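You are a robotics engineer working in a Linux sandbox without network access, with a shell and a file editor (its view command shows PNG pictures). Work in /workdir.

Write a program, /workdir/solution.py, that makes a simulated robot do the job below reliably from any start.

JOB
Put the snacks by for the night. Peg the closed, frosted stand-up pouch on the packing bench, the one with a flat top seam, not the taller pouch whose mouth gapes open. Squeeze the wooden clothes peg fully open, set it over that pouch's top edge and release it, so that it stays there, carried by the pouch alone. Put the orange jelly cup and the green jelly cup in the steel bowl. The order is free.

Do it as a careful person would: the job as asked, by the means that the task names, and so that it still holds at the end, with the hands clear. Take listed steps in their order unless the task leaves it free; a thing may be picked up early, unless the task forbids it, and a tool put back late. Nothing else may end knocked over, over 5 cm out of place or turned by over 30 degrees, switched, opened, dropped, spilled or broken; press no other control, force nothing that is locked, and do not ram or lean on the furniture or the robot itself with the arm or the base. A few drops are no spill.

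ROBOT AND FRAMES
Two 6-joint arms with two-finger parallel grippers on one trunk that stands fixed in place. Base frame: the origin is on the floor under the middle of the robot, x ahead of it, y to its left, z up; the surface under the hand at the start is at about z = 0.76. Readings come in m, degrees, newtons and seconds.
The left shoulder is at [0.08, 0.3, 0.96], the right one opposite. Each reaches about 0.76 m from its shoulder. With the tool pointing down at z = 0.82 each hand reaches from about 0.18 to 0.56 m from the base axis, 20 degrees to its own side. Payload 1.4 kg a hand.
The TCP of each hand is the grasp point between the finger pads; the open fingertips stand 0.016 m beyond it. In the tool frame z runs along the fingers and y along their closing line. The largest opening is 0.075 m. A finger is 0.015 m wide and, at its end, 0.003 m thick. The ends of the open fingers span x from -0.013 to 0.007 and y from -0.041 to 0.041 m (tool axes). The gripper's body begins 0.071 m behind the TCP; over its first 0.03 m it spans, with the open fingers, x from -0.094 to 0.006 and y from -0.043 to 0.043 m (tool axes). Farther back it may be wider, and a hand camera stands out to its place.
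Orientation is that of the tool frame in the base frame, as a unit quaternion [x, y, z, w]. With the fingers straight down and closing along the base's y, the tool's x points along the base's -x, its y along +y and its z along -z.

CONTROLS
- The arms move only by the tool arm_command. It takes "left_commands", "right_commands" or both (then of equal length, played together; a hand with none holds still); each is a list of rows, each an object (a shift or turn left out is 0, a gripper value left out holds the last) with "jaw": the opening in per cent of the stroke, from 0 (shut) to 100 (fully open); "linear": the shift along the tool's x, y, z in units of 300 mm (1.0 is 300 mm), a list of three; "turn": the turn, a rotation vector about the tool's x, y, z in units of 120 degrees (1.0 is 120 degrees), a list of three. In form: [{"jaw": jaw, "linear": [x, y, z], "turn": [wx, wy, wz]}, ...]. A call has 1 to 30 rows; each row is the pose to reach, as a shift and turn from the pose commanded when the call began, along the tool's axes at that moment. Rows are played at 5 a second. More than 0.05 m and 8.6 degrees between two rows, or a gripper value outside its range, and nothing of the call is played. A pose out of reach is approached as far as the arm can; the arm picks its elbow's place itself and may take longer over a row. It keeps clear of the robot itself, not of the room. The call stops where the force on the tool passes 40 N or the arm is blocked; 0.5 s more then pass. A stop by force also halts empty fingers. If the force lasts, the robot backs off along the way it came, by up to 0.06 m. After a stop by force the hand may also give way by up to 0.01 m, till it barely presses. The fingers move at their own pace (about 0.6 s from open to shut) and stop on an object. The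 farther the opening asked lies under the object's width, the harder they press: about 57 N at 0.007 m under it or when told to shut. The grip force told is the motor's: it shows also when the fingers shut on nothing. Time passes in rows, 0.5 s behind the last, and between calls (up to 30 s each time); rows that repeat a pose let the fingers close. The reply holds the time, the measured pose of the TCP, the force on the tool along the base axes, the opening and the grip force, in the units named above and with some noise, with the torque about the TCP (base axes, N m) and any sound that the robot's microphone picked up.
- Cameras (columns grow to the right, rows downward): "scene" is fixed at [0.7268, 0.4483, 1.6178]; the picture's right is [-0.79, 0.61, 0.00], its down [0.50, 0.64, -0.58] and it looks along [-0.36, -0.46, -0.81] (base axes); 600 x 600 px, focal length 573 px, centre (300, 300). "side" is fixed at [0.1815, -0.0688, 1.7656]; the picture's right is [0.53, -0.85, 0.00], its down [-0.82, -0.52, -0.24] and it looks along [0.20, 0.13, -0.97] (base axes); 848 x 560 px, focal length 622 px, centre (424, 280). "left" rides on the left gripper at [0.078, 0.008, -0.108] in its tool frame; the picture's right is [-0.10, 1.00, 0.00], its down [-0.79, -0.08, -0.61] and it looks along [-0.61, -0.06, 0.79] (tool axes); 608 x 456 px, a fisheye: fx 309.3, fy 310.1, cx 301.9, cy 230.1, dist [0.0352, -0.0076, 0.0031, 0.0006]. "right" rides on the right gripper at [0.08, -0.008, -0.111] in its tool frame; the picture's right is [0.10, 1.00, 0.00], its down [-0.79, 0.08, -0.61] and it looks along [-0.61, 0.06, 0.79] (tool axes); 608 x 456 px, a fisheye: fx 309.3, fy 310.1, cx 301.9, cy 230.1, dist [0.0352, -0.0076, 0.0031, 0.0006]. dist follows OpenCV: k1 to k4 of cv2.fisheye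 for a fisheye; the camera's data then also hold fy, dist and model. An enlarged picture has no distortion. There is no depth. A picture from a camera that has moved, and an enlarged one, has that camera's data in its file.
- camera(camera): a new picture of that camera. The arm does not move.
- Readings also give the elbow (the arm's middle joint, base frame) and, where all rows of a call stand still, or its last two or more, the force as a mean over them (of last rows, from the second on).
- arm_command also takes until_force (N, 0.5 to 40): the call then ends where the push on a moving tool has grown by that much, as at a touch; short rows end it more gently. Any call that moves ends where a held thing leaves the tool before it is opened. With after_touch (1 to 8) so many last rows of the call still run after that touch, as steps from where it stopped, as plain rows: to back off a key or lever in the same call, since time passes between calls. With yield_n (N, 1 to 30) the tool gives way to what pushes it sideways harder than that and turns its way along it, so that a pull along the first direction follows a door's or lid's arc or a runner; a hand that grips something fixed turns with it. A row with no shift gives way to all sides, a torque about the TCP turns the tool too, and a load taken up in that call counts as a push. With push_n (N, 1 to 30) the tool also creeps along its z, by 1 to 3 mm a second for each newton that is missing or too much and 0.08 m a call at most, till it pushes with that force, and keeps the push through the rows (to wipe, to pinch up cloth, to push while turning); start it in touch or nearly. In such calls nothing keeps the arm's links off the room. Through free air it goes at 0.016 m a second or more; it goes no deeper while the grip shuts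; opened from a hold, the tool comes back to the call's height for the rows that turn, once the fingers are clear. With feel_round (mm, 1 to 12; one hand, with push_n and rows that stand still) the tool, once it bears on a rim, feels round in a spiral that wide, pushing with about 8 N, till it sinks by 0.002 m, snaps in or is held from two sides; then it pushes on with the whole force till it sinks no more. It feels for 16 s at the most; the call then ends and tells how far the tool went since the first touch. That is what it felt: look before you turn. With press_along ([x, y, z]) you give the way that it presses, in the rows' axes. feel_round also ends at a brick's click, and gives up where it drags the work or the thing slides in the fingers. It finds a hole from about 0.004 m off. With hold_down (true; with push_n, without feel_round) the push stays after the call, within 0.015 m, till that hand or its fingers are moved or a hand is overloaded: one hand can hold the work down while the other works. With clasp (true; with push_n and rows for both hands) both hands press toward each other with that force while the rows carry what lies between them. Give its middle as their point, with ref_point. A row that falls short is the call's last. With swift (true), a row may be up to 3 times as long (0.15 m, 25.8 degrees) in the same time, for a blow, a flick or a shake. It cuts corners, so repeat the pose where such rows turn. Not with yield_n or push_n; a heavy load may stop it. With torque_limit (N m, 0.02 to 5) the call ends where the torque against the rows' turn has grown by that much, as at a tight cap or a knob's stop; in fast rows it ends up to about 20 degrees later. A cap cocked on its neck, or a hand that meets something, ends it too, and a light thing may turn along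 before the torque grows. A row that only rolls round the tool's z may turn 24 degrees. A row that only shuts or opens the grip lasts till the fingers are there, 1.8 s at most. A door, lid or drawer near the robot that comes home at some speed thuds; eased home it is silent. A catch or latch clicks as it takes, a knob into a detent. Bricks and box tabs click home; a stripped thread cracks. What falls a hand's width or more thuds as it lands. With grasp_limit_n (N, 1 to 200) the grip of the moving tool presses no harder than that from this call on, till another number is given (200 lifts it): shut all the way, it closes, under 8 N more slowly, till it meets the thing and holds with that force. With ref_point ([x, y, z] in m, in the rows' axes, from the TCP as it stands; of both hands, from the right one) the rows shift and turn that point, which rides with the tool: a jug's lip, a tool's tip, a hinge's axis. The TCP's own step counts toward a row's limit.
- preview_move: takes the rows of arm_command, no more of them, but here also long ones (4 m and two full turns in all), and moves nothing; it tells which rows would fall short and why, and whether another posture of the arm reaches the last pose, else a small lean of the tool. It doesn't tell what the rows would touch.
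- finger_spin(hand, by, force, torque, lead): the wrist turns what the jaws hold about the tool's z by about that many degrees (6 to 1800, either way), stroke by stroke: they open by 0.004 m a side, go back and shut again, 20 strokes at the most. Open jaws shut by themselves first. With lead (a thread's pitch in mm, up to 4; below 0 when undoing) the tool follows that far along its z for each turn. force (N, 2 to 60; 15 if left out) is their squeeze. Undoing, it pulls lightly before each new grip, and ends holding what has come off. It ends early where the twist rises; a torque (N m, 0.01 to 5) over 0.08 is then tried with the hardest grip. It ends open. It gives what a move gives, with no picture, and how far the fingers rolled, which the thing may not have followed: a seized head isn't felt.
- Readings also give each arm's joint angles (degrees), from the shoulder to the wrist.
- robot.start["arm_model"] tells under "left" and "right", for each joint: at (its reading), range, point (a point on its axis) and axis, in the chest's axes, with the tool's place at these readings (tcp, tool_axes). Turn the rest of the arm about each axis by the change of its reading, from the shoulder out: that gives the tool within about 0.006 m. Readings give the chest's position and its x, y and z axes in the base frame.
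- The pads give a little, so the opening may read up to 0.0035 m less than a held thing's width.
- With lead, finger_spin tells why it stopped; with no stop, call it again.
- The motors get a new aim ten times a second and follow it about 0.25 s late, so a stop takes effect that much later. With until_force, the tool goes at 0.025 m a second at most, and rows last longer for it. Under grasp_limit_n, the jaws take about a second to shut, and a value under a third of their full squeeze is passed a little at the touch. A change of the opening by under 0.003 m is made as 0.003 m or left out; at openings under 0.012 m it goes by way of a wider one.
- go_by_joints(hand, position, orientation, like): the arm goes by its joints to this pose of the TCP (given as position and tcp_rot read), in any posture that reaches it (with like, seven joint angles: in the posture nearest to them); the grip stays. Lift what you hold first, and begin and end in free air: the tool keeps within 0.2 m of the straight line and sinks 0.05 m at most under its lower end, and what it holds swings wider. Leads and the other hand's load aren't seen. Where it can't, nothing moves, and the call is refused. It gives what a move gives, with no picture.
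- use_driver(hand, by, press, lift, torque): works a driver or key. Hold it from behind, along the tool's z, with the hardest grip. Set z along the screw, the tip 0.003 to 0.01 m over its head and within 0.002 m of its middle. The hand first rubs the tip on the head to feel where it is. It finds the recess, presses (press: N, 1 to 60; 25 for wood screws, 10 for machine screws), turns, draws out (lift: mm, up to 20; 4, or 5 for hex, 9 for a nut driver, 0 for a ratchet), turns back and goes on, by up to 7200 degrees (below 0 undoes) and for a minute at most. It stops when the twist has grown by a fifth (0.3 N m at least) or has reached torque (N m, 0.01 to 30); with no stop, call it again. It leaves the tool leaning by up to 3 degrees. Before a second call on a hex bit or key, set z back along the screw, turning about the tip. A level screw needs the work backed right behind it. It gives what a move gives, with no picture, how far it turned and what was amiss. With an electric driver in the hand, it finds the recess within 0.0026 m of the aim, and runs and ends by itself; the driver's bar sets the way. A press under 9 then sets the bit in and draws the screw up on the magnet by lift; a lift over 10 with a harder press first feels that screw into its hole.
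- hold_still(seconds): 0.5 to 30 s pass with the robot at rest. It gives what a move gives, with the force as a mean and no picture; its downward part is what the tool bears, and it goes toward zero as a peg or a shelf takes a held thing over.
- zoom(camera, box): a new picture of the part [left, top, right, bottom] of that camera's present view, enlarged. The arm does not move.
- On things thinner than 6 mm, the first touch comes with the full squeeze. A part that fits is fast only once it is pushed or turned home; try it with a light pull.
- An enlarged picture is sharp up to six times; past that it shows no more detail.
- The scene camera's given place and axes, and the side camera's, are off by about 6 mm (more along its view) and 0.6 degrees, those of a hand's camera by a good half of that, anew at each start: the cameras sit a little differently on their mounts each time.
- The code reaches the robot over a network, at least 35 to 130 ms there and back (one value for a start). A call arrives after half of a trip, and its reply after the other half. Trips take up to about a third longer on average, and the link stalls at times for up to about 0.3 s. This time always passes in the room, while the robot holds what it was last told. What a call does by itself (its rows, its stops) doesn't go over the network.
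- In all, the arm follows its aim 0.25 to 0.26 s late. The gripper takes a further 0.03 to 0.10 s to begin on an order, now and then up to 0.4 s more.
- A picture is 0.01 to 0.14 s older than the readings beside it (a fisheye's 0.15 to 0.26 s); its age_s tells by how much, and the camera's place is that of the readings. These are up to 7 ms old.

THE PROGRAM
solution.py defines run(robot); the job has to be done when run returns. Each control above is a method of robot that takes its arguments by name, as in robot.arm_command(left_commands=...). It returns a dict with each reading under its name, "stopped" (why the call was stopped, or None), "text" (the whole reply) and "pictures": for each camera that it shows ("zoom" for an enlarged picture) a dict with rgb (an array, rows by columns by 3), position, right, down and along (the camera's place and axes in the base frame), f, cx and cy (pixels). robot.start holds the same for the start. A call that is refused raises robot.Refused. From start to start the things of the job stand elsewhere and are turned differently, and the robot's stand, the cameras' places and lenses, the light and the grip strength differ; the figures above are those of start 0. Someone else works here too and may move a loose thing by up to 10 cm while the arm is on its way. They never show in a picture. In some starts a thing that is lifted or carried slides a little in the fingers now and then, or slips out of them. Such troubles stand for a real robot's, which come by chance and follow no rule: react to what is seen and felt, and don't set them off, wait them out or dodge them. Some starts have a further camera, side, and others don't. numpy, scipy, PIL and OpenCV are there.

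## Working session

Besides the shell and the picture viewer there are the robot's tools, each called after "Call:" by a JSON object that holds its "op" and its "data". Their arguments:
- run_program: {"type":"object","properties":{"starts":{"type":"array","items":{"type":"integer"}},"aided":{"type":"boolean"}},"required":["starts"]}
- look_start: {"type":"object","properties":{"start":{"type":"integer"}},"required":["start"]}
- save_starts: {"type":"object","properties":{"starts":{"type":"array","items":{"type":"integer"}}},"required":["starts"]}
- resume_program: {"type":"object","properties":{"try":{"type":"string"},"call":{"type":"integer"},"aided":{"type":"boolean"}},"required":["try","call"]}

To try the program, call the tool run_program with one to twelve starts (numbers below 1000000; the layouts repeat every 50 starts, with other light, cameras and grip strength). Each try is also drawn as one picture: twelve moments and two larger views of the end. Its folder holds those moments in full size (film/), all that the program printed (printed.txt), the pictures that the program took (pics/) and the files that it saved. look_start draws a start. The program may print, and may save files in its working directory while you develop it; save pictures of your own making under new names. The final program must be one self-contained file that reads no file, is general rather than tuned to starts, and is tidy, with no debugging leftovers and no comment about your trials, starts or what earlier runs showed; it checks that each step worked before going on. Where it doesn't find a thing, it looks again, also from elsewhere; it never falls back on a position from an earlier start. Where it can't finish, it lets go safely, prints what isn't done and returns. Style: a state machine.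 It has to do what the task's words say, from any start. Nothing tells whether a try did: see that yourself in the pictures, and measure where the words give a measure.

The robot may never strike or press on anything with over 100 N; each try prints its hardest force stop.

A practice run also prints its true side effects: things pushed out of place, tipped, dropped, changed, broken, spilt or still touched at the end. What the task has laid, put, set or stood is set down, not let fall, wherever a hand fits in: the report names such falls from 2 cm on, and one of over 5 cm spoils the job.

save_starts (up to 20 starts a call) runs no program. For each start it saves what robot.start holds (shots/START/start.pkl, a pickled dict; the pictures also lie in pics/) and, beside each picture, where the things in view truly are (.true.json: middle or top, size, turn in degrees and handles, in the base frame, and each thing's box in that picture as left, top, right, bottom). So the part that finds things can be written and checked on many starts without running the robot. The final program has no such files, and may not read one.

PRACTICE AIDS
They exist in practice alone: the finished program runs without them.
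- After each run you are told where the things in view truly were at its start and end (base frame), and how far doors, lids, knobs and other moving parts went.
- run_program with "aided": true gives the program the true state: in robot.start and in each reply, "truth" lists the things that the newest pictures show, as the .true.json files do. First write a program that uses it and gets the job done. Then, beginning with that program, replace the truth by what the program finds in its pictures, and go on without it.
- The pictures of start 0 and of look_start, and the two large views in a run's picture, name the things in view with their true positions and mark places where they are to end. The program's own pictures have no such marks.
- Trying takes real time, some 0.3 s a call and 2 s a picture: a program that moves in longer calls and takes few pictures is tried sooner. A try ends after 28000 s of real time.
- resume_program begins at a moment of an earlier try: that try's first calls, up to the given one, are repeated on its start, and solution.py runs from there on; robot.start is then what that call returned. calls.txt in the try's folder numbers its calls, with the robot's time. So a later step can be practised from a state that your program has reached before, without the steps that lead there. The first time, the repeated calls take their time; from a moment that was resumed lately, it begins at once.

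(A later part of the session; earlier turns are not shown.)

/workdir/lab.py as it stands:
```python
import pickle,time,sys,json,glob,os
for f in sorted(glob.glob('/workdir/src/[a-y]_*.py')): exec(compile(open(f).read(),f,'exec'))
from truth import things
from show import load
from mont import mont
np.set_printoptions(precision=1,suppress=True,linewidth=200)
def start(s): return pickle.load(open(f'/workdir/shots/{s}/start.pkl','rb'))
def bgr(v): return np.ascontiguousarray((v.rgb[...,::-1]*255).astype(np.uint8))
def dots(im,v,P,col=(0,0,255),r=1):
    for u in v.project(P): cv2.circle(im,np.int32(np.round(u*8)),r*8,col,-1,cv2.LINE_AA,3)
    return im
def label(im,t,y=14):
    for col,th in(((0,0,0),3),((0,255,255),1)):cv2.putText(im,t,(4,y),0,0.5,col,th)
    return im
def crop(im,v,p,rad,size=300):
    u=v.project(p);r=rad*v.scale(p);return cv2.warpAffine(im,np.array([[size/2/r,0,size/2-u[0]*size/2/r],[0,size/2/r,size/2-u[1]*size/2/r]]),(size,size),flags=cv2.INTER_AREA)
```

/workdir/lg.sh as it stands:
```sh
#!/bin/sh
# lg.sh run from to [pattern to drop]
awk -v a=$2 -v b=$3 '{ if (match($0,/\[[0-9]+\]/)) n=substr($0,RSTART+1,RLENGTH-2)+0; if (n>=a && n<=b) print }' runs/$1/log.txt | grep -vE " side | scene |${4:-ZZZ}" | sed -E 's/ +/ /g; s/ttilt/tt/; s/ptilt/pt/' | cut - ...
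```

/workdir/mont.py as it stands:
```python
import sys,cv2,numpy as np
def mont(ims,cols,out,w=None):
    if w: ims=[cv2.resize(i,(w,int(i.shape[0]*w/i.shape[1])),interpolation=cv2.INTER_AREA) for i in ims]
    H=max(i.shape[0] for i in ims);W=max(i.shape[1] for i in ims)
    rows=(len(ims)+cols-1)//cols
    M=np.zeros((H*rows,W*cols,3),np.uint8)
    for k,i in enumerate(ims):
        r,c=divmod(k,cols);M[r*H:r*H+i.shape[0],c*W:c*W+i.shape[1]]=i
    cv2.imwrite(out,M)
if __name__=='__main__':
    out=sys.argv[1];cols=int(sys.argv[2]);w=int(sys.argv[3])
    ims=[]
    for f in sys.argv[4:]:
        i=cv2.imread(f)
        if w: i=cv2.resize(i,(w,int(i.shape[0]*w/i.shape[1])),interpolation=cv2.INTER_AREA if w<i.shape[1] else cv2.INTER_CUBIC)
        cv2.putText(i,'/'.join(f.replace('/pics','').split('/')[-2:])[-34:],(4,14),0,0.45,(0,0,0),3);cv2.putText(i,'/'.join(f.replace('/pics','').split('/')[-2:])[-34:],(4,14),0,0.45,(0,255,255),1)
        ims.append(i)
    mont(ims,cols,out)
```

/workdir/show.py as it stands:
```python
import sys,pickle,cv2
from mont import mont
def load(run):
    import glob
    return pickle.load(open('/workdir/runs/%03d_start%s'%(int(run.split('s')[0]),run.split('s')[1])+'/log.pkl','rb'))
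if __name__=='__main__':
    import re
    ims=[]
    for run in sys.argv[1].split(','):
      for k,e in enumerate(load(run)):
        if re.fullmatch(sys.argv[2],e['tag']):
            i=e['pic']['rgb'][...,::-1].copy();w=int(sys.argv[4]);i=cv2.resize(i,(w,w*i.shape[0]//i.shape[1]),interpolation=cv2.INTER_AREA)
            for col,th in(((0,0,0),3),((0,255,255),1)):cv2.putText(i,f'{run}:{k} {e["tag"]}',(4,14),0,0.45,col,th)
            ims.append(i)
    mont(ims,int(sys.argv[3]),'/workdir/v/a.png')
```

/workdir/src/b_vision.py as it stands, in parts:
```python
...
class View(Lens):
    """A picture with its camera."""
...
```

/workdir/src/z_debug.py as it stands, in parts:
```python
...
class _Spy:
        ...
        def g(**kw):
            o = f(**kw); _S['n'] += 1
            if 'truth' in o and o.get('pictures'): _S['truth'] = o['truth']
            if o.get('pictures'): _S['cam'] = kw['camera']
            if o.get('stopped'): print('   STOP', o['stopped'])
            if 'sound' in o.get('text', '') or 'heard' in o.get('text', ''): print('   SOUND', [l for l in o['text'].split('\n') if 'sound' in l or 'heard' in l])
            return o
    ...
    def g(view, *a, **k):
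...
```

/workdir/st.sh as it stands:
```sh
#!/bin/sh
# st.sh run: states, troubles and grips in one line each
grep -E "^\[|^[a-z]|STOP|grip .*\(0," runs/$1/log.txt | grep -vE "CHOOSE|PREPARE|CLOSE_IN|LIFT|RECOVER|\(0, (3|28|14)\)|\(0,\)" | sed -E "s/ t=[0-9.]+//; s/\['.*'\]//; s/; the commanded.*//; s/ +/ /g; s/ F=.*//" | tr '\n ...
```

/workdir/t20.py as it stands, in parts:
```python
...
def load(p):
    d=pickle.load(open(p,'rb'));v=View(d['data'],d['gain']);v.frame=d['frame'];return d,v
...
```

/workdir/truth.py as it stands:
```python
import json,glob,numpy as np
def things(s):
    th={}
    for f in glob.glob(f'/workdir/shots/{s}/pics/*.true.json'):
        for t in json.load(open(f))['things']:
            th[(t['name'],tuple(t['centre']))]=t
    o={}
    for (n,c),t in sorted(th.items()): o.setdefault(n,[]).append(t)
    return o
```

Call:
{"op": "run_program", "data": {"starts": [207,208,209,210], "aided": true}}

```text
start 207: the program ran to its end; ended at 502 s after 395 calls; force stops 9, the hardest at 45 N; side effects: none; picture: runs/100_start207/film.png
truly, at the start (base frame, m): clothes peg jaw middle [0.363, 0.069, 0.769], turned to -0.0 degrees (shut 0.0, open 12.0); clothes peg middle [0.367, 0.071, 0.763], turned -151.0 degrees; green wafer roll pouch middle [0.485, 0.106, 0.84], turned 63.0 degrees; jelly cup middle [0.306, 0.134, 0.771], turned -79.0 degrees; steel mixing bowl middle [0.578, -0.192, 0.805], turned -129.0 degrees; jelly cup middle [0.354, -0.072, 0.771], turned -92.0 degrees; memo pad middle [0.579, 0.28, 0.764], turned -110.0 degrees; clear wrapper middle [0.621, 0.311, 0.76], its own corners [[0.588, 0.349, 0.76], [0.58, 0.28, 0.76], [0.655, 0.272, 0.76], [0.662, 0.341, 0.76]], 100% lying open;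 sealer arm middle [0.713, -0.42, 0.902], turned to -0.0 degrees (shut 0.0, open 20.0); heat sealer middle [0.73, -0.42, 0.809], turned -90.0 degrees; tea carton flap middle [0.727, 0.162, 0.768], turned to 52.0 degrees (shut 0.0, open 88.0); foil tea packet middle [0.795, 0.167, 0.77], turned 94.0 degrees; tea carton middle [0.793, 0.167, 0.772], turned 94.0 degrees
truly, at the end (base frame, m): clothes peg jaw middle [0.43, -0.262, 0.765], turned to -0.0 degrees (shut 0.0, open 12.0); clothes peg middle [0.432, -0.269, 0.765], turned 57.0 degrees; green wafer roll pouch middle [0.485, 0.106, 0.84], turned 63.0 degrees; jelly cup middle [0.306, 0.134, 0.771], turned -79.0 degrees; steel mixing bowl middle [0.578, -0.192, 0.805], turned -129.0 degrees; jelly cup middle [0.354, -0.072, 0.771], turned -92.0 degrees; sealer timer dial middle [0.561, -0.415, 0.791], turned to 0.0 degrees (shut 0.0, open 240.0); memo pad middle [0.579, 0.28, 0.764], turned -110.0 degrees; sealer arm middle [0.713, -0.42, 0.902], turned to -0.0 degrees (shut 0.0, open 20.0); clear wrapper middle [0.621, 0.311, 0.76], its own corners [[0.588, 0.349, 0.76], [0.58, 0.28, 0.76], [0.655, 0.272, 0.76], [0.662, 0.341, 0.76]], 100% lying open
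truly, parts that move: clothes peg jaw turns from 0 (shut) to 12 (open) degrees: -0 at the start, -0 to -0 on the way, -0 at the end; sealer arm turns from 0 (shut) to 20 (open) degrees: -0 at the start, -0 to -0 on the way, -0 at the end; tea carton flap turns from 0 (shut) to 88 (open) degrees: 52 at the start, 52 to 52 on the way, 52 at the end; sealer timer dial turns from 0 (shut) to 240 (open) degrees: 0 at the start, 0 to 0 on the way, 0 at the end
ose is no
take: the right arm stopped: stopped in row 7 (right hand): the force on the tool passed its limit at 40 N (the readings are from after the stop); the
   STOP stopped in row 4 (right hand): the force on the tool passed its limit at 40 N (the readings are from after the stop); the commanded pose is no
take: the right arm stopped: stopped in row 4 (right hand): the force on the tool passed its limit at 40 N (the readings are from after the stop); the
Not done: the peg on the closed pouch

start 208: the program ran to its end; ended at 241 s after 126 calls; force stops 0; side effects: none; picture: runs/100_start208/film.png
truly, at the start (base frame, m): clothes peg jaw middle [0.32, 0.02, 0.769], turned to -0.0 degrees (shut 0.0, open 12.0); clothes peg middle [0.316, 0.018, 0.763], turned 21.0 degrees; green wafer roll pouch middle [0.57, 0.057, 0.84], turned 125.0 degrees; jelly cup middle [0.357, 0.099, 0.771], turned 71.0 degrees; steel mixing bowl middle [0.68, -0.196, 0.805], turned -1.0 degrees; jelly cup middle [0.458, -0.302, 0.771], turned -19.0 degrees; memo pad middle [0.579, 0.23, 0.764], turned -110.0 degrees; sealer timer dial middle [0.561, -0.465, 0.791], turned to 0.0 degrees (shut 0.0, open 240.0); clear wrapper middle [0.621, 0.261, 0.76], its own corners [[0.588, 0.299, 0.76], [0.58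, 0.23, 0.76], [0.655, 0.222, 0.76], [0.662, 0.291, 0.76]], 100% lying open; sealer arm middle [0.713, -0.47, 0.902], turned to -0.0 degrees (shut 0.0, open 20.0); heat sealer middle [0.73, -0.47, 0.809], turned -90.0 degrees; tea carton flap middle [0.727, 0.112, 0.768], turned to 52.0 degrees (shut 0.0, open 88.0)
truly, at the end (base frame, m): clothes peg jaw middle [0.556, 0.064, 0.948], turned to 7.4 degrees (shut 0.0, open 12.0); clothes peg middle [0.561, 0.068, 0.953], turned 79.0 degrees; green wafer roll pouch middle [0.571, 0.057, 0.84], turned 126.0 degrees; jelly cup middle [0.357, 0.099, 0.771], turned 71.0 degrees; steel mixing bowl middle [0.68, -0.196, 0.805], turned -1.0 degrees; jelly cup middle [0.458, -0.302, 0.771], turned -19.0 degrees; sealer timer dial middle [0.561, -0.465, 0.791], turned to 0.0 degrees (shut 0.0, open 240.0); memo pad middle [0.579, 0.23, 0.764], turned -110.0 degrees; clear wrapper middle [0.621, 0.261, 0.76], its own corners [[0.588, 0.299, 0.76], [0.58, 0.23, 0.76], [0.655, 0.222, 0.76], [0.662, 0.291, 0.76]], 100% lying open; sealer arm middle [0.713, -0.47, 0.902], turned to -0.0 degrees (shut 0.0, open 20.0)
truly, parts that move: clothes peg jaw turns from 0 (shut) to 12 (open) degrees: -0 at the start, -0 to 12 on the way, 7.4 at the end; sealer timer dial turns from 0 (shut) to 240 (open) degrees: 0 at the start, 0 to 0 on the way, 0 at the end; sealer arm turns from 0 (shut) to 20 (open) degrees: -0 at the start, -0 to -0 on the way, -0 at the end; tea carton flap turns from 0 (shut) to 88 (open) degrees: 52 at the start, 52 to 52 on the way, 52 at the end
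no side
All done.

start 209: the program ran to its end; ended at 274 s after 134 calls; force stops 0; side effects: none; picture: runs/100_start209/film.png
truly, at the start (base frame, m): clothes peg jaw middle [0.367, 0.008, 0.769], turned to -0.0 degrees (shut 0.0, open 12.0); clothes peg middle [0.367, 0.013, 0.763], turned -95.0 degrees; green wafer roll pouch middle [0.454, 0.091, 0.84], turned -46.0 degrees; jelly cup middle [0.356, 0.243, 0.771], turned -25.0 degrees; steel mixing bowl middle [0.602, -0.125, 0.805], turned 83.0 degrees; jelly cup middle [0.367, -0.062, 0.771], turned 54.0 degrees; sealer timer dial middle [0.561, -0.365, 0.791], turned to 0.0 degrees (shut 0.0, open 240.0); memo pad middle [0.579, 0.33, 0.764], turned -110.0 degrees; clear wrapper middle [0.621, 0.361, 0.76], its own corners [[0.588, 0.399, 0.76], [0.58, 0.33, 0.76], [0.655, 0.322, 0.76], [0.662, 0.391, 0.76]], 100% lying open; sealer arm middle [0.713, -0.37, 0.902], turned to -0.0 degrees (shut 0.0, open 20.0); heat sealer middle [0.73, -0.37, 0.809], turned -90.0 degrees; tea carton flap middle [0.727, 0.212, 0.768], turned to 52.0 degrees (shut 0.0, open 88.0); foil tea packet middle [0.795, 0.217, 0.77], turned 94.0 degrees; tea carton middle [0.793, 0.217, 0.772], turned 94.0 degrees
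truly, at the end (base frame, m): clothes peg jaw middle [0.435, 0.107, 0.949], turned to 5.9 degrees (shut 0.0, open 12.0); clothes peg middle [0.439, 0.111, 0.953], turned 113.0 degrees; green wafer roll pouch middle [0.454, 0.091, 0.84], turned -46.0 degrees; jelly cup middle [0.356, 0.243, 0.771], turned -25.0 degrees; steel mixing bowl middle [0.602, -0.125, 0.805], turned 83.0 degrees; jelly cup middle [0.367, -0.062, 0.771], turned 54.0 degrees; sealer timer dial middle [0.561, -0.365, 0.791], turned to 0.0 degrees (shut 0.0, open 240.0); memo pad middle [0.579, 0.33, 0.764], turned -110.0 degrees; sealer arm middle [0.713, -0.37, 0.902], turned to -0.0 degrees (shut 0.0, open 20.0); clear wrapper middle [0.621, 0.361, 0.76], its own corners [[0.588, 0.399, 0.76], [0.58, 0.33, 0.76], [0.655, 0.322, 0.76], [0.662, 0.391, 0.76]], 100% lying open
truly, parts that move: clothes peg jaw turns from 0 (shut) to 12 (open) degrees: -0 at the start, -0 to 12 on the way, 5.9 at the end; sealer timer dial turns from 0 (shut) to 240 (open) degrees: 0 at the start, 0 to 0 on the way, 0 at the end; sealer arm turns from 0 (shut) to 20 (open) degrees: -0 at the start, -0 to -0 on the way, -0 at the end; tea carton flap turns from 0 (shut) to 88 (open) degrees: 52 at the start, 52 to 52 on the way, 52 at the end
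no side
All done.

start 210: the program ran to its end; ended at 290 s after 158 calls; force stops 0; side effects: none; picture: runs/100_start210/film.png
truly, at the start (base frame, m): clothes peg jaw middle [0.362, -0.066, 0.769], turned to -0.0 degrees (shut 0.0, open 12.0); clothes peg middle [0.36, -0.07, 0.763], turned 66.0 degrees; green wafer roll pouch middle [0.492, 0.059, 0.84], turned 11.0 degrees; jelly cup middle [0.457, 0.171, 0.771], turned -81.0 degrees; steel mixing bowl middle [0.63, -0.125, 0.805], turned -103.0 degrees; jelly cup middle [0.444, -0.223, 0.771], turned 18.0 degrees; sealer timer dial middle [0.561, -0.415, 0.791], turned to 0.0 degrees (shut 0.0, open 240.0); memo pad middle [0.579, 0.28, 0.764], turned -110.0 degrees; clear wrapper middle [0.621, 0.311, 0.76], its own corners [[0.588, 0.349, 0.76], [0.58, 0.28, 0.76], [0.655, 0.272, 0.76], [0.662, 0.341, 0.76]], 100% lying open; sealer arm middle [0.713, -0.42, 0.902], turned to -0.0 degrees (shut 0.0, open 20.0); heat sealer middle [0.73, -0.42, 0.809], turned -90.0 degrees; tea carton flap middle [0.727, 0.162, 0.768], turned to 52.0 degrees (shut 0.0, open 88.0); foil tea packet middle [0.795, 0.167, 0.77], turned 94.0 degrees; tea carton middle [0.793, 0.167, 0.772], turned 94.0 degrees
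truly, at the end (base frame, m): clothes peg jaw middle [0.472, 0.052, 0.95], turned to 5.8 degrees (shut 0.0, open 12.0); clothes peg middle [0.471, 0.059, 0.954], turned -177.0 degrees; green wafer roll pouch middle [0.492, 0.059, 0.84], turned 11.0 degrees; jelly cup middle [0.457, 0.171, 0.771], turned -81.0 degrees; steel mixing bowl middle [0.63, -0.125, 0.805], turned -103.0 degrees; jelly cup middle [0.444, -0.223, 0.771], turned 18.0 degrees; sealer timer dial middle [0.561, -0.415, 0.791], turned to 0.0 degrees (shut 0.0, open 240.0); memo pad middle [0.579, 0.28, 0.764], turned -110.0 degrees; clear wrapper middle [0.621, 0.311, 0.76], its own corners [[0.588, 0.349, 0.76], [0.58, 0.28, 0.76], [0.655, 0.272, 0.76], [0.662, 0.341, 0.76]], 100% lying open; sealer arm middle [0.713, -0.42, 0.902], turned to -0.0 degrees (shut 0.0, open 20.0)
truly, parts that move: clothes peg jaw turns from 0 (shut) to 12 (open) degrees: -0 at the start, -0 to 12 on the way, 5.8 at the end; sealer timer dial turns from 0 (shut) to 240 (open) degrees: 0 at the start, 0 to 0 on the way, 0 at the end; sealer arm turns from 0 (shut) to 20 (open) degrees: -0 at the start, -0 to -0 on the way, -0 at the end; tea carton flap turns from 0 (shut) to 88 (open) degrees: 52 at the start, 52 to 52 on the way, 52 at the end
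no side
close_in: the peg is not where it was
All done.
```

```bash
cd /workdir; ./st.sh 100_start207 | sed -E 's/stopped in row [0-9]+ \((right|left) hand\): the force on the tool passed its limit at 40 N \(the readings are from after the stop\)/F40/g' | cut -c1-1500; ./lg.sh 100_start207 9 85 ZZZ 175 | head -90
```

```text
no side|[9] INSPECT None|inspect: the peg is not where it was|[23] INSPECT right|inspect: the peg is not where it was|[36] INSPECT right|[45] TAKE left| [58] grip left (0, 200) -> 0.009|[59] RELAY left|[78] INSPECT left|[87] TAKE right|take: there is no room to take the peg|[96] INSPECT right|[105] TAKE right| STOP stopped in row 2 (right hand): the force on the tool passed its limit at 42 N (the readings are from after the stop)|take: the right arm stopped: stopped in row 2 (right hand): the force on the tool passed its limit at 42 N (the readings are from after the stop)|[122] INSPECT right|[131] TAKE right| STOP F40|take: the right arm stopped: F40|[145] INSPECT right|[154] TAKE right|take: the peg is not where it was|[164] INSPECT right|[173] TAKE right| STOP stopped in row 2 (right hand): the force on the tool passed its limit at 42 N (the readings are from after the stop)|take: the right arm stopped: stopped in row 2 (right hand): the force on the tool passed its limit at 42 N (the readings are from after the stop)|[190] INSPECT right|[199] TAKE right| STOP stopped in row 2 (right hand): the force on the tool passed its limit at 44 N (the readings are from after the stop)|take: the right arm stopped: stopped in row 2 (right hand): the force on the tool passed its limit at 44 N (the readings are from after the stop)|[216] INSPECT right|[225] TAKE right| STOP stopped in row 2 (right hand): the force on the tool passed its limit at 42 N (the readings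 are from after the sto
[9] t=5.1 INSPECT ['peg'] None
 [9] choose_taker right
 [9] vantage left -0.53
 [9] vantage right -0.68
 [17] #21 right peg q=0.28 at [304.3 -4.1 802.5] err [-62.7 -75.1 36.5] yaw -126.5 tt 0 intool [ 97. 49.7 137.5] up [ 9. -2.4 56.5]
inspect: the peg is not where it was
[17] t=12.3 RECOVER ['peg'] right
[18] t=20.3 CHOOSE ['peg'] right
[23] t=20.3 INSPECT ['peg'] right
 [23] choose_taker right
 [23] vantage left -0.53
 [23] vantage right -2.38
inspect: the peg is not where it was
[30] t=29.1 RECOVER ['peg'] right
[31] t=37.8 CHOOSE ['peg'] right
[36] t=37.8 INSPECT ['peg'] right
 [36] choose_taker right
 [36] vantage left -0.53
 [36] vantage right -2.58
 [44] #42 left peg q=0.93 at [375.8 67.9 765.2] err [ 8.8 -3.1 -0.8] yaw -179.4 tt 0 intool [ 35. -1.7 211.3] up [ 2.5 -0.7 57.2]
 [44] trim_cameras [ 5. -2.7 0. ]
 fork -0.643
 fork 0.643
 fork 0.012
 fork -0.012
[45] t=43.2 TAKE ['peg'] left
 [45] onto_bench left -2.65
 [45] onto_bench left -1.46
 [45] onto_bench right -2.97
 [46] grip left (0.028,) -> 0.0276 F=0.0
 [48] #43 left peg q=0.97 at [369.8 56. 772.8] err [ 2.8 -15. 6.8] yaw 0.9 tt 0 intool [ 5.1 -4. 66.1] up [-1.8 4. 57.1]
 [48] #44 left peg q=0.98 at [370.4 56.1 772.2] err [ 3.4 -14.9 6.2] yaw 1.1 tt 0 intool [ 4.8 -4.1 66.9] up [-2.2 3.7 57.1]
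 [49] line left left [-1.3 -1.7 -0.9 0.5 -0.4 -0.4] F=[-1.4, 2.9, -1.1] w=0.0276
 [50] #45 left peg q=0.98 at [369.8 55.7 771.5] err [ 2.8 -15.3 5.5] yaw 1.2 tt 0 intool [-7.1 -1.2 72.1] up [-2.2 3.6 57.1]
 [50] #46 left peg q=0.98 at [370.4 55.9 770.9] err [ 3.4 -15.1 4.9] yaw 1.3 tt 0 intool [-7.4 -1.3 72.9] up [-2.6 3.2 57.2]
 [51] line left left [ 2.1 2.1 3.4 -0.6 0.4 0.4] F=[-1.1, 0.5, 0.7] w=0.0276
 [52] line left left [-0.6 -1.5 -1.5 0.7 -0. -0.3] F=[-1.3, -0.2, 1.2] w=0.0276
[52] t=60.0 CLOSE_IN ['peg'] left
 [53] #47 left peg q=1.00 at [368.4 58.4 772. ] err [ 1.4 -12.6 6. ] yaw 1.1 tt 0 intool [-7.2 1.9 40. ] up [-1.7 4.7 57.1]
 [53] #48 left peg q=1.00 at [368.6 58.5 771.9] err [ 1.6 -12.5 5.9] yaw 1.2 tt 0 intool [-7.3 1.9 40.2] up [-1.7 4.6 57.1]
 [54] line left left [ 1.1 1.3 0.6 -0.2 0. 0.2] F=[-1.5, 0.0, 2.0] w=0.0276
 [55] #49 left peg q=1.00 at [367.5 59.4 771.7] err [ 0.5 -11.6 5.7] yaw 1.1 tt 0 intool [-4.5 3.4 23.1] up [-1.5 4.3 57.1]
 [55] #50 left peg q=1.00 at [367.4 59.4 771.8] err [ 0.4 -11.6 5.8] yaw 1.1 tt 0 intool [-4.4 3.4 23. ] up [-1.4 4.3 57.1]
 [56] line left left [ 0.2 1.7 -0.1 -0.3 0.3 -0.2] F=[1.3, -2.1, -1.2] w=0.0276
 [57] #51 left peg q=0.99 at [367. 58.3 772.7] err [ -0. -12.7 6.7] yaw 0.9 tt 0 intool [-4.8 1.6 21.6] up [-1.7 4.5 57.1]
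 [57] #52 left peg q=0.99 at [367. 58.3 772.7] err [ -0. -12.7 6.7] yaw 0.9 tt 0 intool [-4.8 1.6 21.6] up [-1.7 4.5 57.1]
[57] t=64.5 LIFT ['peg'] left
 [58] grip left (0, 200) -> 0.009 F=54.9 z=772.1
 [59] line left left [-1.7 -3.1 -2.4 0.4 -0.1 0.2] F=[0.8, 0.9, -1.8] w=0.009
[59] t=68.8 RELAY ['peg'] left
 [59] onto_bench left -2.19
 [62] line left left [ 1.2 -4.3 2.6 0.4 0. -0.2] F=[-2.2, 3.7, 3.7] w=0.009
 [63] line left left [ 2.6 -5. 0.1 0.6 0.2 -0.1] F=[0.2, 0.9, 3.1] w=0.009
 [64] line left left [ 0.6 -4.6 -0.3 0.9 0.2 0.3] F=[-1.4, 2.7, 3.4] w=0.009
 [65] line left left [ 2.2 -4.3 -0.3 0.9 0.4 0.3] F=[0.3, -1.9, 3.1] w=0.009
 [66] line left left [ 2.4 -4.2 -0.3 1.1 0.4 -0.2] F=[1.7, -2.4, 3.3] w=0.009
 [67] line left left [ 3.3 -17.1 3.7 2. 0.5 0.7] F=[-2.1, 3.6, 6.1] w=0.009
 [68] line left left [ 1.1 -4.7 1.7 0.5 0.1 0.1] F=[-2.9, 4.2, 6.6] w=0.009
 [69] grip left (0.021,) -> 0.0207 F=0.1 z=786.0
 [70] line left left [ 1.8 -0.7 -4.3 0.9 0.8 0.2] F=[5.2, -9.5, -1.4] w=0.0207
 [71] line left left [-10.7 36.1 -5. -5.3 -1.7 -1. ] F=[3.0, -2.4, -1.3] w=0.021
[73] t=103.2 CHOOSE ['peg'] left
[78] t=103.2 INSPECT ['peg'] left
 [78] choose_taker right
 [78] vantage left -0.64
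 [78] vantage right -0.53
```

```bash
cd /workdir; ./lg.sh 100_start207 85 145 "fork|vantage" 190; ls runs/100_start207/film
```

```text
 [86] #63 right peg q=0.93 at [ 434.4 -272.7 766.8] err [ 1.4 -2.7 -1.2] yaw 0.4 tt 90 intool [ 2.4 -0.2 132.9] up [-1.5 1.1 57.3]
 [86] trim_cameras [ 2.1 -3.7 0. ]
[87] t=108.0 TAKE ['peg'] right
 [87] onto_bench right -1.98
 [87] onto_bench right -3.03
 [88] grip right (0.028,) -> 0.0276 F=0.1
 [90] #64 right peg q=0.51 at [ 417.7 -288.8 722.5] err [-15.3 -18.8 -45.5] yaw 174.9 tt 90 intool [-24.2 -5.9 108.5] up [-42.1 -2.6 38.8]
take: there is no room to take the peg
[90] t=120.7 RECOVER ['peg'] right
[91] t=126.7 CHOOSE ['peg'] right
[96] t=126.7 INSPECT ['peg'] right
 [96] choose_taker right
 [104] #75 right peg q=0.95 at [ 435. -272.8 766.3] err [ 2. -2.8 -1.7] yaw 1.6 tt 90 intool [ 0.6 1.6 133.1] up [-0.5 0.6 57.3]
 [104] trim_cameras [ 1.1 -4.1 0. ]
[105] t=131.7 TAKE ['peg'] right
 [106] grip right (0.028,) -> 0.0276 F=0.0
 [108] #76 right peg q=0.62 at [ 432.2 -259.3 734.6] err [ -0.8 10.7 -33.4] yaw 0.5 tt 90 intool [ 7.1 -9.4 106.9] up [-13.8 53.6 14.7]
 [109] line right left [ 0.3 2. 0.8 -0.3 -0.1 0.2] F=[0.2, -1.1, 1.7] w=0.0276
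 [110] #77 right peg q=0.68 at [ 434.6 -257. 729.5] err [ 1.6 13. -38.5] yaw 0.4 tt 90 intool [ 8.9 7.2 84.2] up [ -9. 53.8 -17.5]
 [111] line right left [-0.3 4.2 7.8 -0.8 -0.4 -1.1] F=[-8.8, -2.3, 9.2] w=0.0276
 [112] line right left [-0.2 4. 7.4 -1.2 -0.9 -1.2] F=[-14.0, -4.7, 16.5] w=0.0273
 [113] line right left [-0.1 3.5 6.4 -1.2 -0.6 -1.3] F=[-16.5, -9.8, 22.6] w=0.027
 [114] line right left [ 0.3 3.4 5.7 -1.1 -0.8 -1.1] F=[-19.8, -11.4, 27.0] w=0.0267
 STOP stopped in row 2 (right hand): the force on the tool passed its limit at 42 N (the readings are from after the stop); the commanded pose is now the measured one
 [115] line right left [-3. 9.3 7.7 -2.7 -1.8 -1.4] F=[-0.9, 0.1, 1.1] w=0.0276
take: the right arm stopped: stopped in row 2 (right hand): the force on the tool passed its limit at 42 N (the readings are from after the stop); the commanded pose is now the measured one
[115] t=151.1 RECOVER ['peg'] right
 [116] line right left [ 2.5 -2.5 -3.1 1.2 0.4 0.4] F=[-0.4, 0.3, -1.7] w=0.0276
[117] t=158.9 CHOOSE ['peg'] right
[122] t=158.9 INSPECT ['peg'] right
 [122] choose_taker right
 [130] #88 right peg q=0.89 at [ 433.3 -271.8 767.1] err [ 1.3 -2.8 -0.9] yaw 1.2 tt 90 intool [ 2.5 3. 123.8] up [-0.9 -0.8 57.3]
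 [130] trim_cameras [ 0.2 -4.3 0. ]
[131] t=163.6 TAKE ['peg'] right
 [132] grip right (0.028,) -> 0.0276 F=0.0
 [135] #89 right peg q=0.53 at [ 420.7 -275.8 756.4] err [-11.3 -6.8 -11.6] yaw 3.9 tt 90 intool [ 3.4 -15.5 77.3] up [-51.6 24.9 -0.4]
 [136] line right left [ 1.4 -0.8 -2.2 0. 0.4 0.1] F=[-0.5, -0.2, 0.3] w=0.0276
 [137] #90 right peg q=0.65 at [ 433. -256.4 724.1] err [ 1. 12.6 -43.9] yaw 0.6 tt 90 intool [-10.3 0.2 111.3] up [-13.4 52.9 -17.4]
 STOP stopped in row 6 (right hand): the force on the tool passed its limit at 40 N (the readings are from after the stop); the commanded pose is now the measured one
 [138] line right left [-3. -3.8 11.6 -0.1 -0.4 0.8] F=[-0.3, -0.7, 0.7] w=0.0276
take: the right arm stopped: stopped in row 6 (right hand): the force on the tool passed its limit at 40 N (the readings are from after the stop); the commanded pose is now the measured one
[138] t=180.1 RECOVER ['peg'] right
 [139] line right left [-0.6 2. -0.9 -0.4 0.2 -0.4] F=[0.3, 0.8, -2.2] w=0.0276
[140] t=187.7 CHOOSE ['peg'] right
[145] t=187.7 INSPECT ['peg'] right
 [145] choose_taker right
00_0s.png
01_29s.png
02_67s.png
03_103s.png
04_159s.png
05_215s.png
06_296s.png
07_337s.png
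08_382s.png
09_415s.png
10_449s.png
11_502s.png
```

View /workdir/runs/100_start207/film.png

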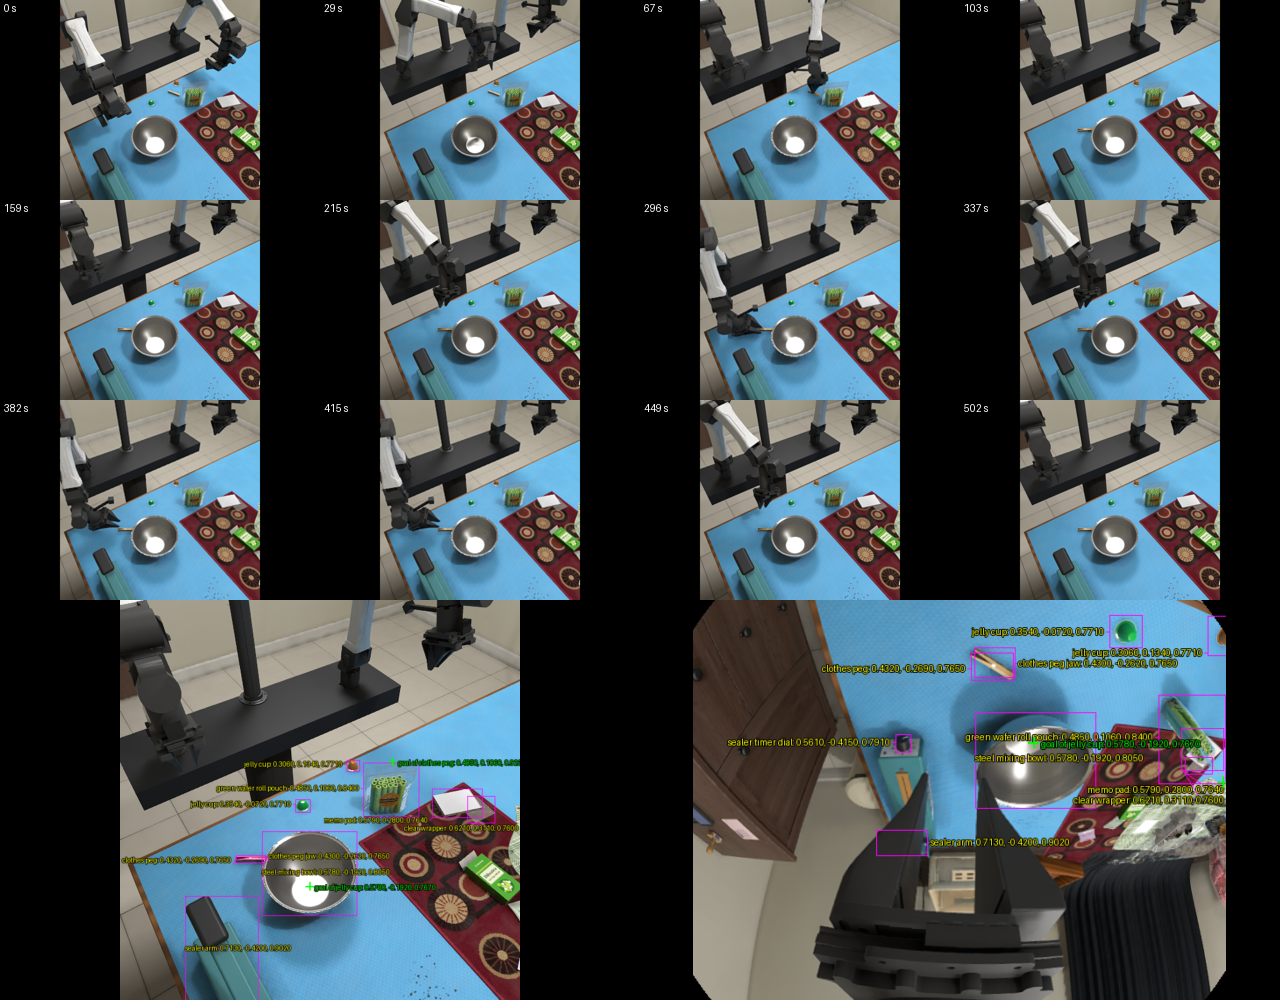

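```bash
cd /workdir/runs/100_start207; python3 ../../mont.py ../../v/m.png 3 500 fit021*.jpg fit063*.jpg fit064*.jpg fit076*.jpg fit077*.jpg fit089*.jpg; cat ../../t20.py | head -30
```

```text
from lab import *
import pickle,sys
def load(p):
    d=pickle.load(open(p,'rb'));v=View(d['data'],d['gain']);v.frame=d['frame'];return d,v
if __name__=='__main__':
  ims=[]
  for p in sys.argv[1:]:
    d,v=load(p);g=d['a'][0]
    w,h=wood_masks(v,v.scale(at(g)))
    im=(v.rgb[...,::-1]*255).astype(np.uint8).copy()
    c=cv2.findContours(np.uint8(w),cv2.RETR_LIST,cv2.CHAIN_APPROX_NONE)[0];cv2.drawContours(im,c,-1,(0,255,0),1)
    for u in v.project(carry(g,outline(v,peg_slats(),g,.002))):cv2.circle(im,np.int32(u),1,(0,0,255),-1)
    ims.append(cv2.resize(im,(600,600)))
    for s in (-.12,-.06,0,.06,.12):
        o,q=fit_peg(v,pose(s*(at(g)-at(v.frame)))@g,*d['a'][1:]);print(s,round(q,2),at(o)*1000)
  cv2.imwrite('v/m.png',np.hstack(ims))
```

View /workdir/v/m.png

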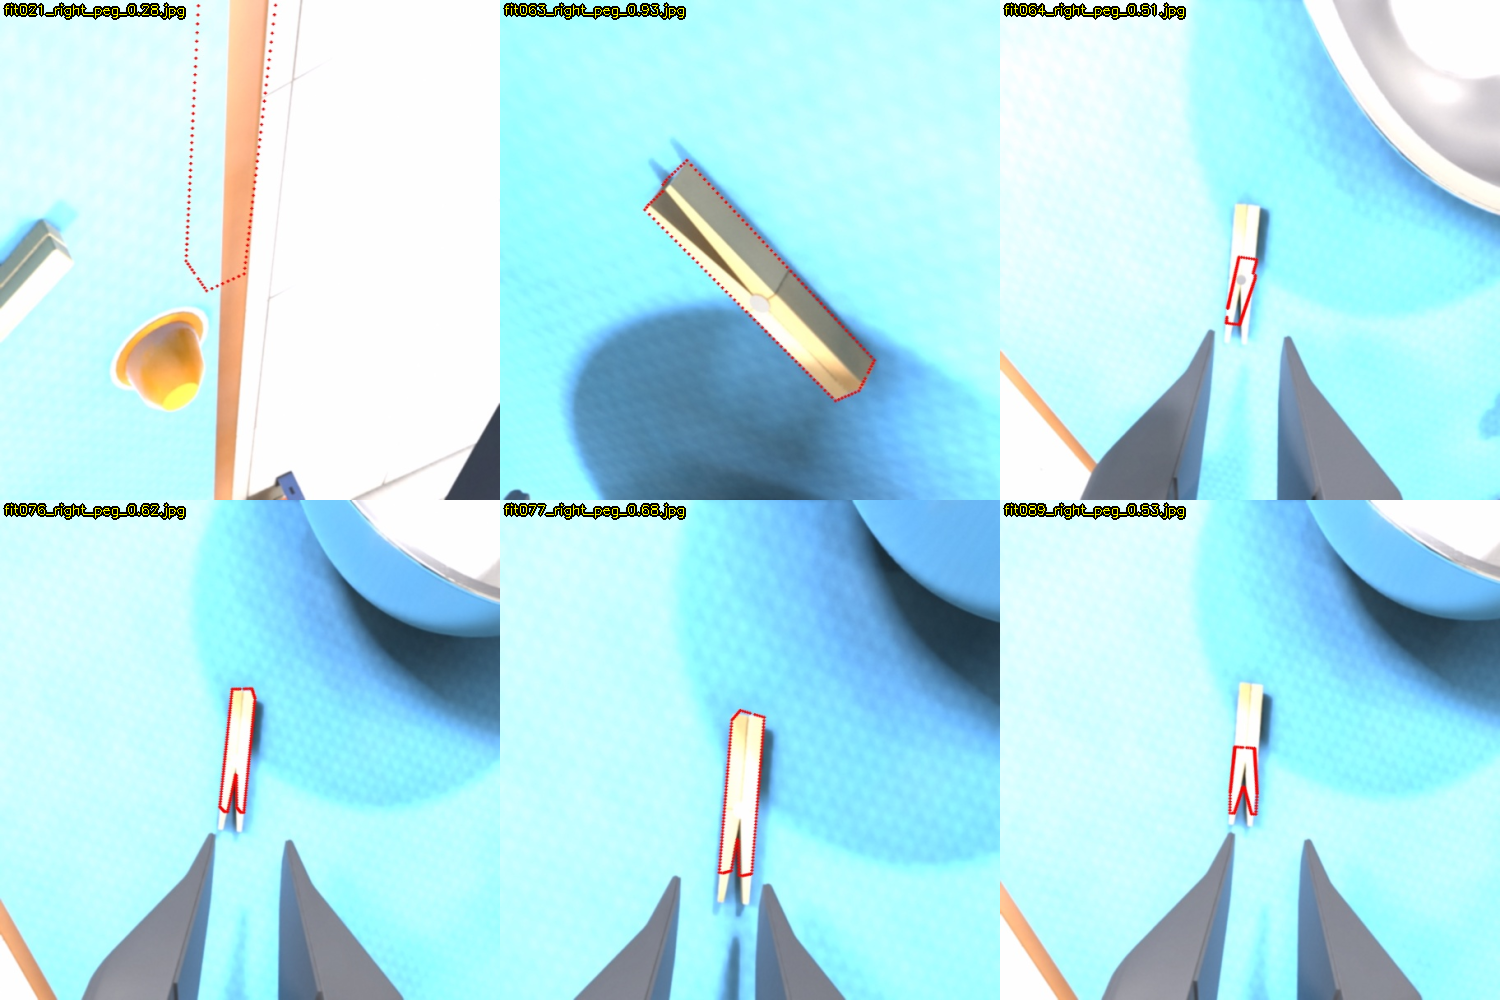

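```bash
cd /workdir; cat lab.py | head -20; cat > t58.py <<'E'
from t20 import *
ims=[]
for n in (21,63,64,77):
    d,v=load(f'runs/100_start207/fit{n:03d}.pkl')
    raw=d['data']['rgb']
    print(n,'gain',np.round(d['gain'],2), 'median',np.median(raw.reshape(-1,3),0))
    ims.append(cv2.resize(raw[...,::-1],(450,450)))
    if n==77:
        for p in ((243/500,260/500),(238/500,300/500),(225/500,385/500),(0.3,0.55),(0.1,0.3),(.6,.3),(.8,.5)):
            c,r=int(p[0]*raw.shape[1]),int(p[1]*raw.shape[0]);print(p,raw[r,c],np.round(v.rgb[r,c],2),np.round(v.hsv[r,c],2))
cv2.imwrite('v/m.png',np.hstack(ims))
import glob
G=[]
for f in sorted(glob.glob('shots/*/start.pkl')):
    s=pickle.load(open(f,'rb'))
    for c,p in s['pictures'].items():
        vv=View(p);m=cv2.inRange(vv.hsv,(175,0.15,0.35),(225,0.8,1))>0
        G.append((f.split('/')[1],c,np.round(np.median(vv.rgb[m],0)*255),np.round(np.percentile(vv.rgb[m],90,0)*255)))
G.sort(key=lambda g:-g[2][1])
print(len(G));[print(g) for g in G[:8]+G[len(G)//2:len(G)//2+2]+G[-3:]]
E
python3 t58.py; ls runs/100_start207/pics | head -8
```

```text
import pickle,time,sys,json,glob,os
for f in sorted(glob.glob('/workdir/src/[a-y]_*.py')): exec(compile(open(f).read(),f,'exec'))
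from truth import things
from show import load
from mont import mont
np.set_printoptions(precision=1,suppress=True,linewidth=200)
def start(s): return pickle.load(open(f'/workdir/shots/{s}/start.pkl','rb'))
def bgr(v): return np.ascontiguousarray((v.rgb[...,::-1]*255).astype(np.uint8))
def dots(im,v,P,col=(0,0,255),r=1):
    for u in v.project(P): cv2.circle(im,np.int32(np.round(u*8)),r*8,col,-1,cv2.LINE_AA,3)
    return im
def label(im,t,y=14):
    for col,th in(((0,0,0),3),((0,255,255),1)):cv2.putText(im,t,(4,y),0,0.5,col,th)
    return im
def crop(im,v,p,rad,size=300):
    u=v.project(p);r=rad*v.scale(p);return cv2.warpAffine(im,np.array([[size/2/r,0,size/2-u[0]*size/2/r],[0,size/2/r,size/2-u[1]*size/2/r]]),(size,size),flags=cv2.INTER_AREA)
21 gain [1.  1.  1.1] median [254. 255. 255.]
63 gain [1.  1.  1.1] median [162. 254. 255.]
64 gain [1.  1.  1.1] median [196. 255. 255.]
77 gain [1.  1.  1.1] median [161. 254. 255.]
(0.486, 0.52) [255 255 211] [1.  1.  0.9] [59.4  0.1  1. ]
(0.476, 0.6) [255 255 227] [1.  1.  0.9] [59.1  0.1  1. ]
(0.45, 0.77) [255 255 205] [1.  1.  0.9] [59.9  0.1  1. ]
(0.3, 0.55) [190 254 253] [0.8 1.  1. ] [180.8   0.2   1. ]
(0.1, 0.3) [204 255 254] [0.8 1.  1. ] [180.4   0.2   1. ]
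(0.6, 0.3) [128 217 255] [0.5 0.9 1. ] [197.7   0.5   1. ]
(0.8, 0.5) [134 228 255] [0.5 0.9 1. ] [193.7   0.5   1. ]
128
('50', 'left', array([123., 207., 253.], dtype=float32), array([134., 219., 255.], dtype=float32))
('0', 'left', array([128., 204., 247.], dtype=float32), array([138., 216., 255.], dtype=float32))
('55', 'left', array([118., 204., 248.], dtype=float32), array([126., 215., 255.], dtype=float32))
('51', 'scene', array([122., 203., 251.], dtype=float32), array([135., 229., 254.], dtype=float32))
('54', 'left', array([117., 198., 247.], dtype=float32), array([126., 208., 255.], dtype=float32))
('55', 'right', array([116., 195., 238.], dtype=float32), array([138., 229., 255.], dtype=float32))
('61', 'left', array([130., 195., 226.], dtype=float32), array([143., 210., 242.], dtype=float32))
('6', 'left', array([116., 193., 243.], dtype=float32), array([125., 206., 255.], dtype=float32))
('16', 'side', array([ 96., 164., 213.], dtype=float32), array([104., 175., 227.], dtype=float32))
('51', 'side', array([ 98., 164., 205.], dtype=float32), array([108., 179., 221.], dtype=float32))
('58', 'right', array([ 87., 141., 166.], dtype=float32), array([100., 160., 188.], dtype=float32))
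('18', 'right', array([ 84., 139., 171.], dtype=float32), array([104., 168., 207.], dtype=float32))
('7', 'scene', array([ 83., 137., 168.], dtype=float32), array([ 98., 158., 194.], dtype=float32))
000_left.json
000_left.png
000_right.json
000_right.png
000_scene.json
000_scene.png
000_side.json
000_side.png
```

View /workdir/v/m.png

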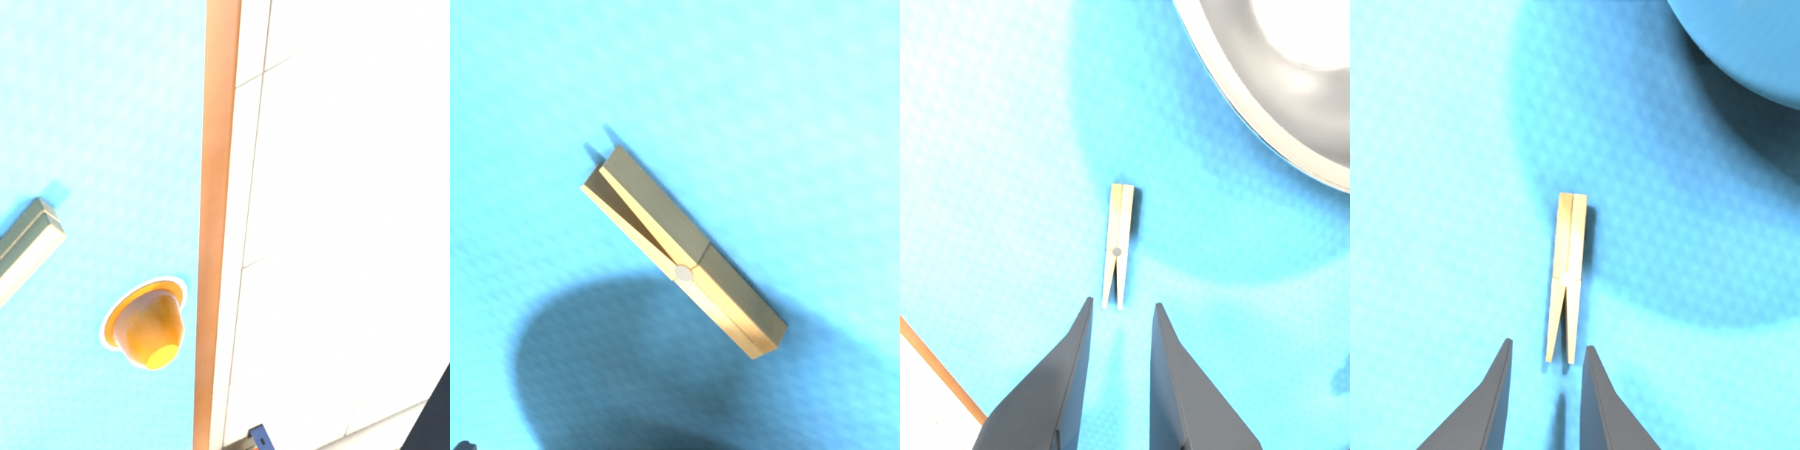

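```bash
cd /workdir; cat > t59.py <<'E'
from lab import *
R=[]
for run in sorted(glob.glob('runs/0[6-9]*_start*')+glob.glob('runs/1*_start*')):
    by={}
    for f in sorted(glob.glob(run+'/fit*_*_peg_*.jpg')+glob.glob(run+'/fit*_*_green*.jpg')+glob.glob(run+'/fit*_*_orange*.jpg')):
        cam=os.path.basename(f).split('_')[1]
        if cam in('left','right') and len(by.setdefault(cam,[]))<4:
            im=cv2.imread(f,cv2.IMREAD_REDUCED_COLOR_4);by[cam].append(np.percentile(im.reshape(-1,3),60,0)[::-1])
    for cam,v in by.items(): R.append((np.max(v,0)[0:3].round(),run.split('start')[1],cam,run))
seen=set();O=[]
for r in sorted(R,key=lambda r:-r[0][:2].sum()):
    if (r[1],r[2]) not in seen: seen.add((r[1],r[2]));O.append(r)
print(len(O));[print(r[0],r[2],r[3]) for r in O[:10]+O[len(O)//2:len(O)//2+1]+O[-3:]]
E
python3 t59.py; python3 mont.py v/m.png 3 560 runs/100_start207/pics/000_{left,right,scene}.png
```

```text
76
[254. 254. 255.] right runs/100_start207
[133. 212. 255.] left runs/067_start0
[127. 206. 254.] left runs/095_start111
[115. 196. 246.] right runs/095_start111
[116. 194. 243.] right runs/070_start19
[115. 192. 241.] right runs/071_start2
[109. 188. 236.] right runs/075_start8
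[109. 187. 235.] left runs/069_start19
[110. 184. 231.] right runs/098_start26
[108. 185. 234.] left runs/094_start114
[ 99. 161. 202.] right runs/100_start210
[ 82. 123. 146.] left runs/099_start201
[ 74. 126. 158.] right runs/095_start112
[ 74. 123. 153.] left runs/086_start18
```

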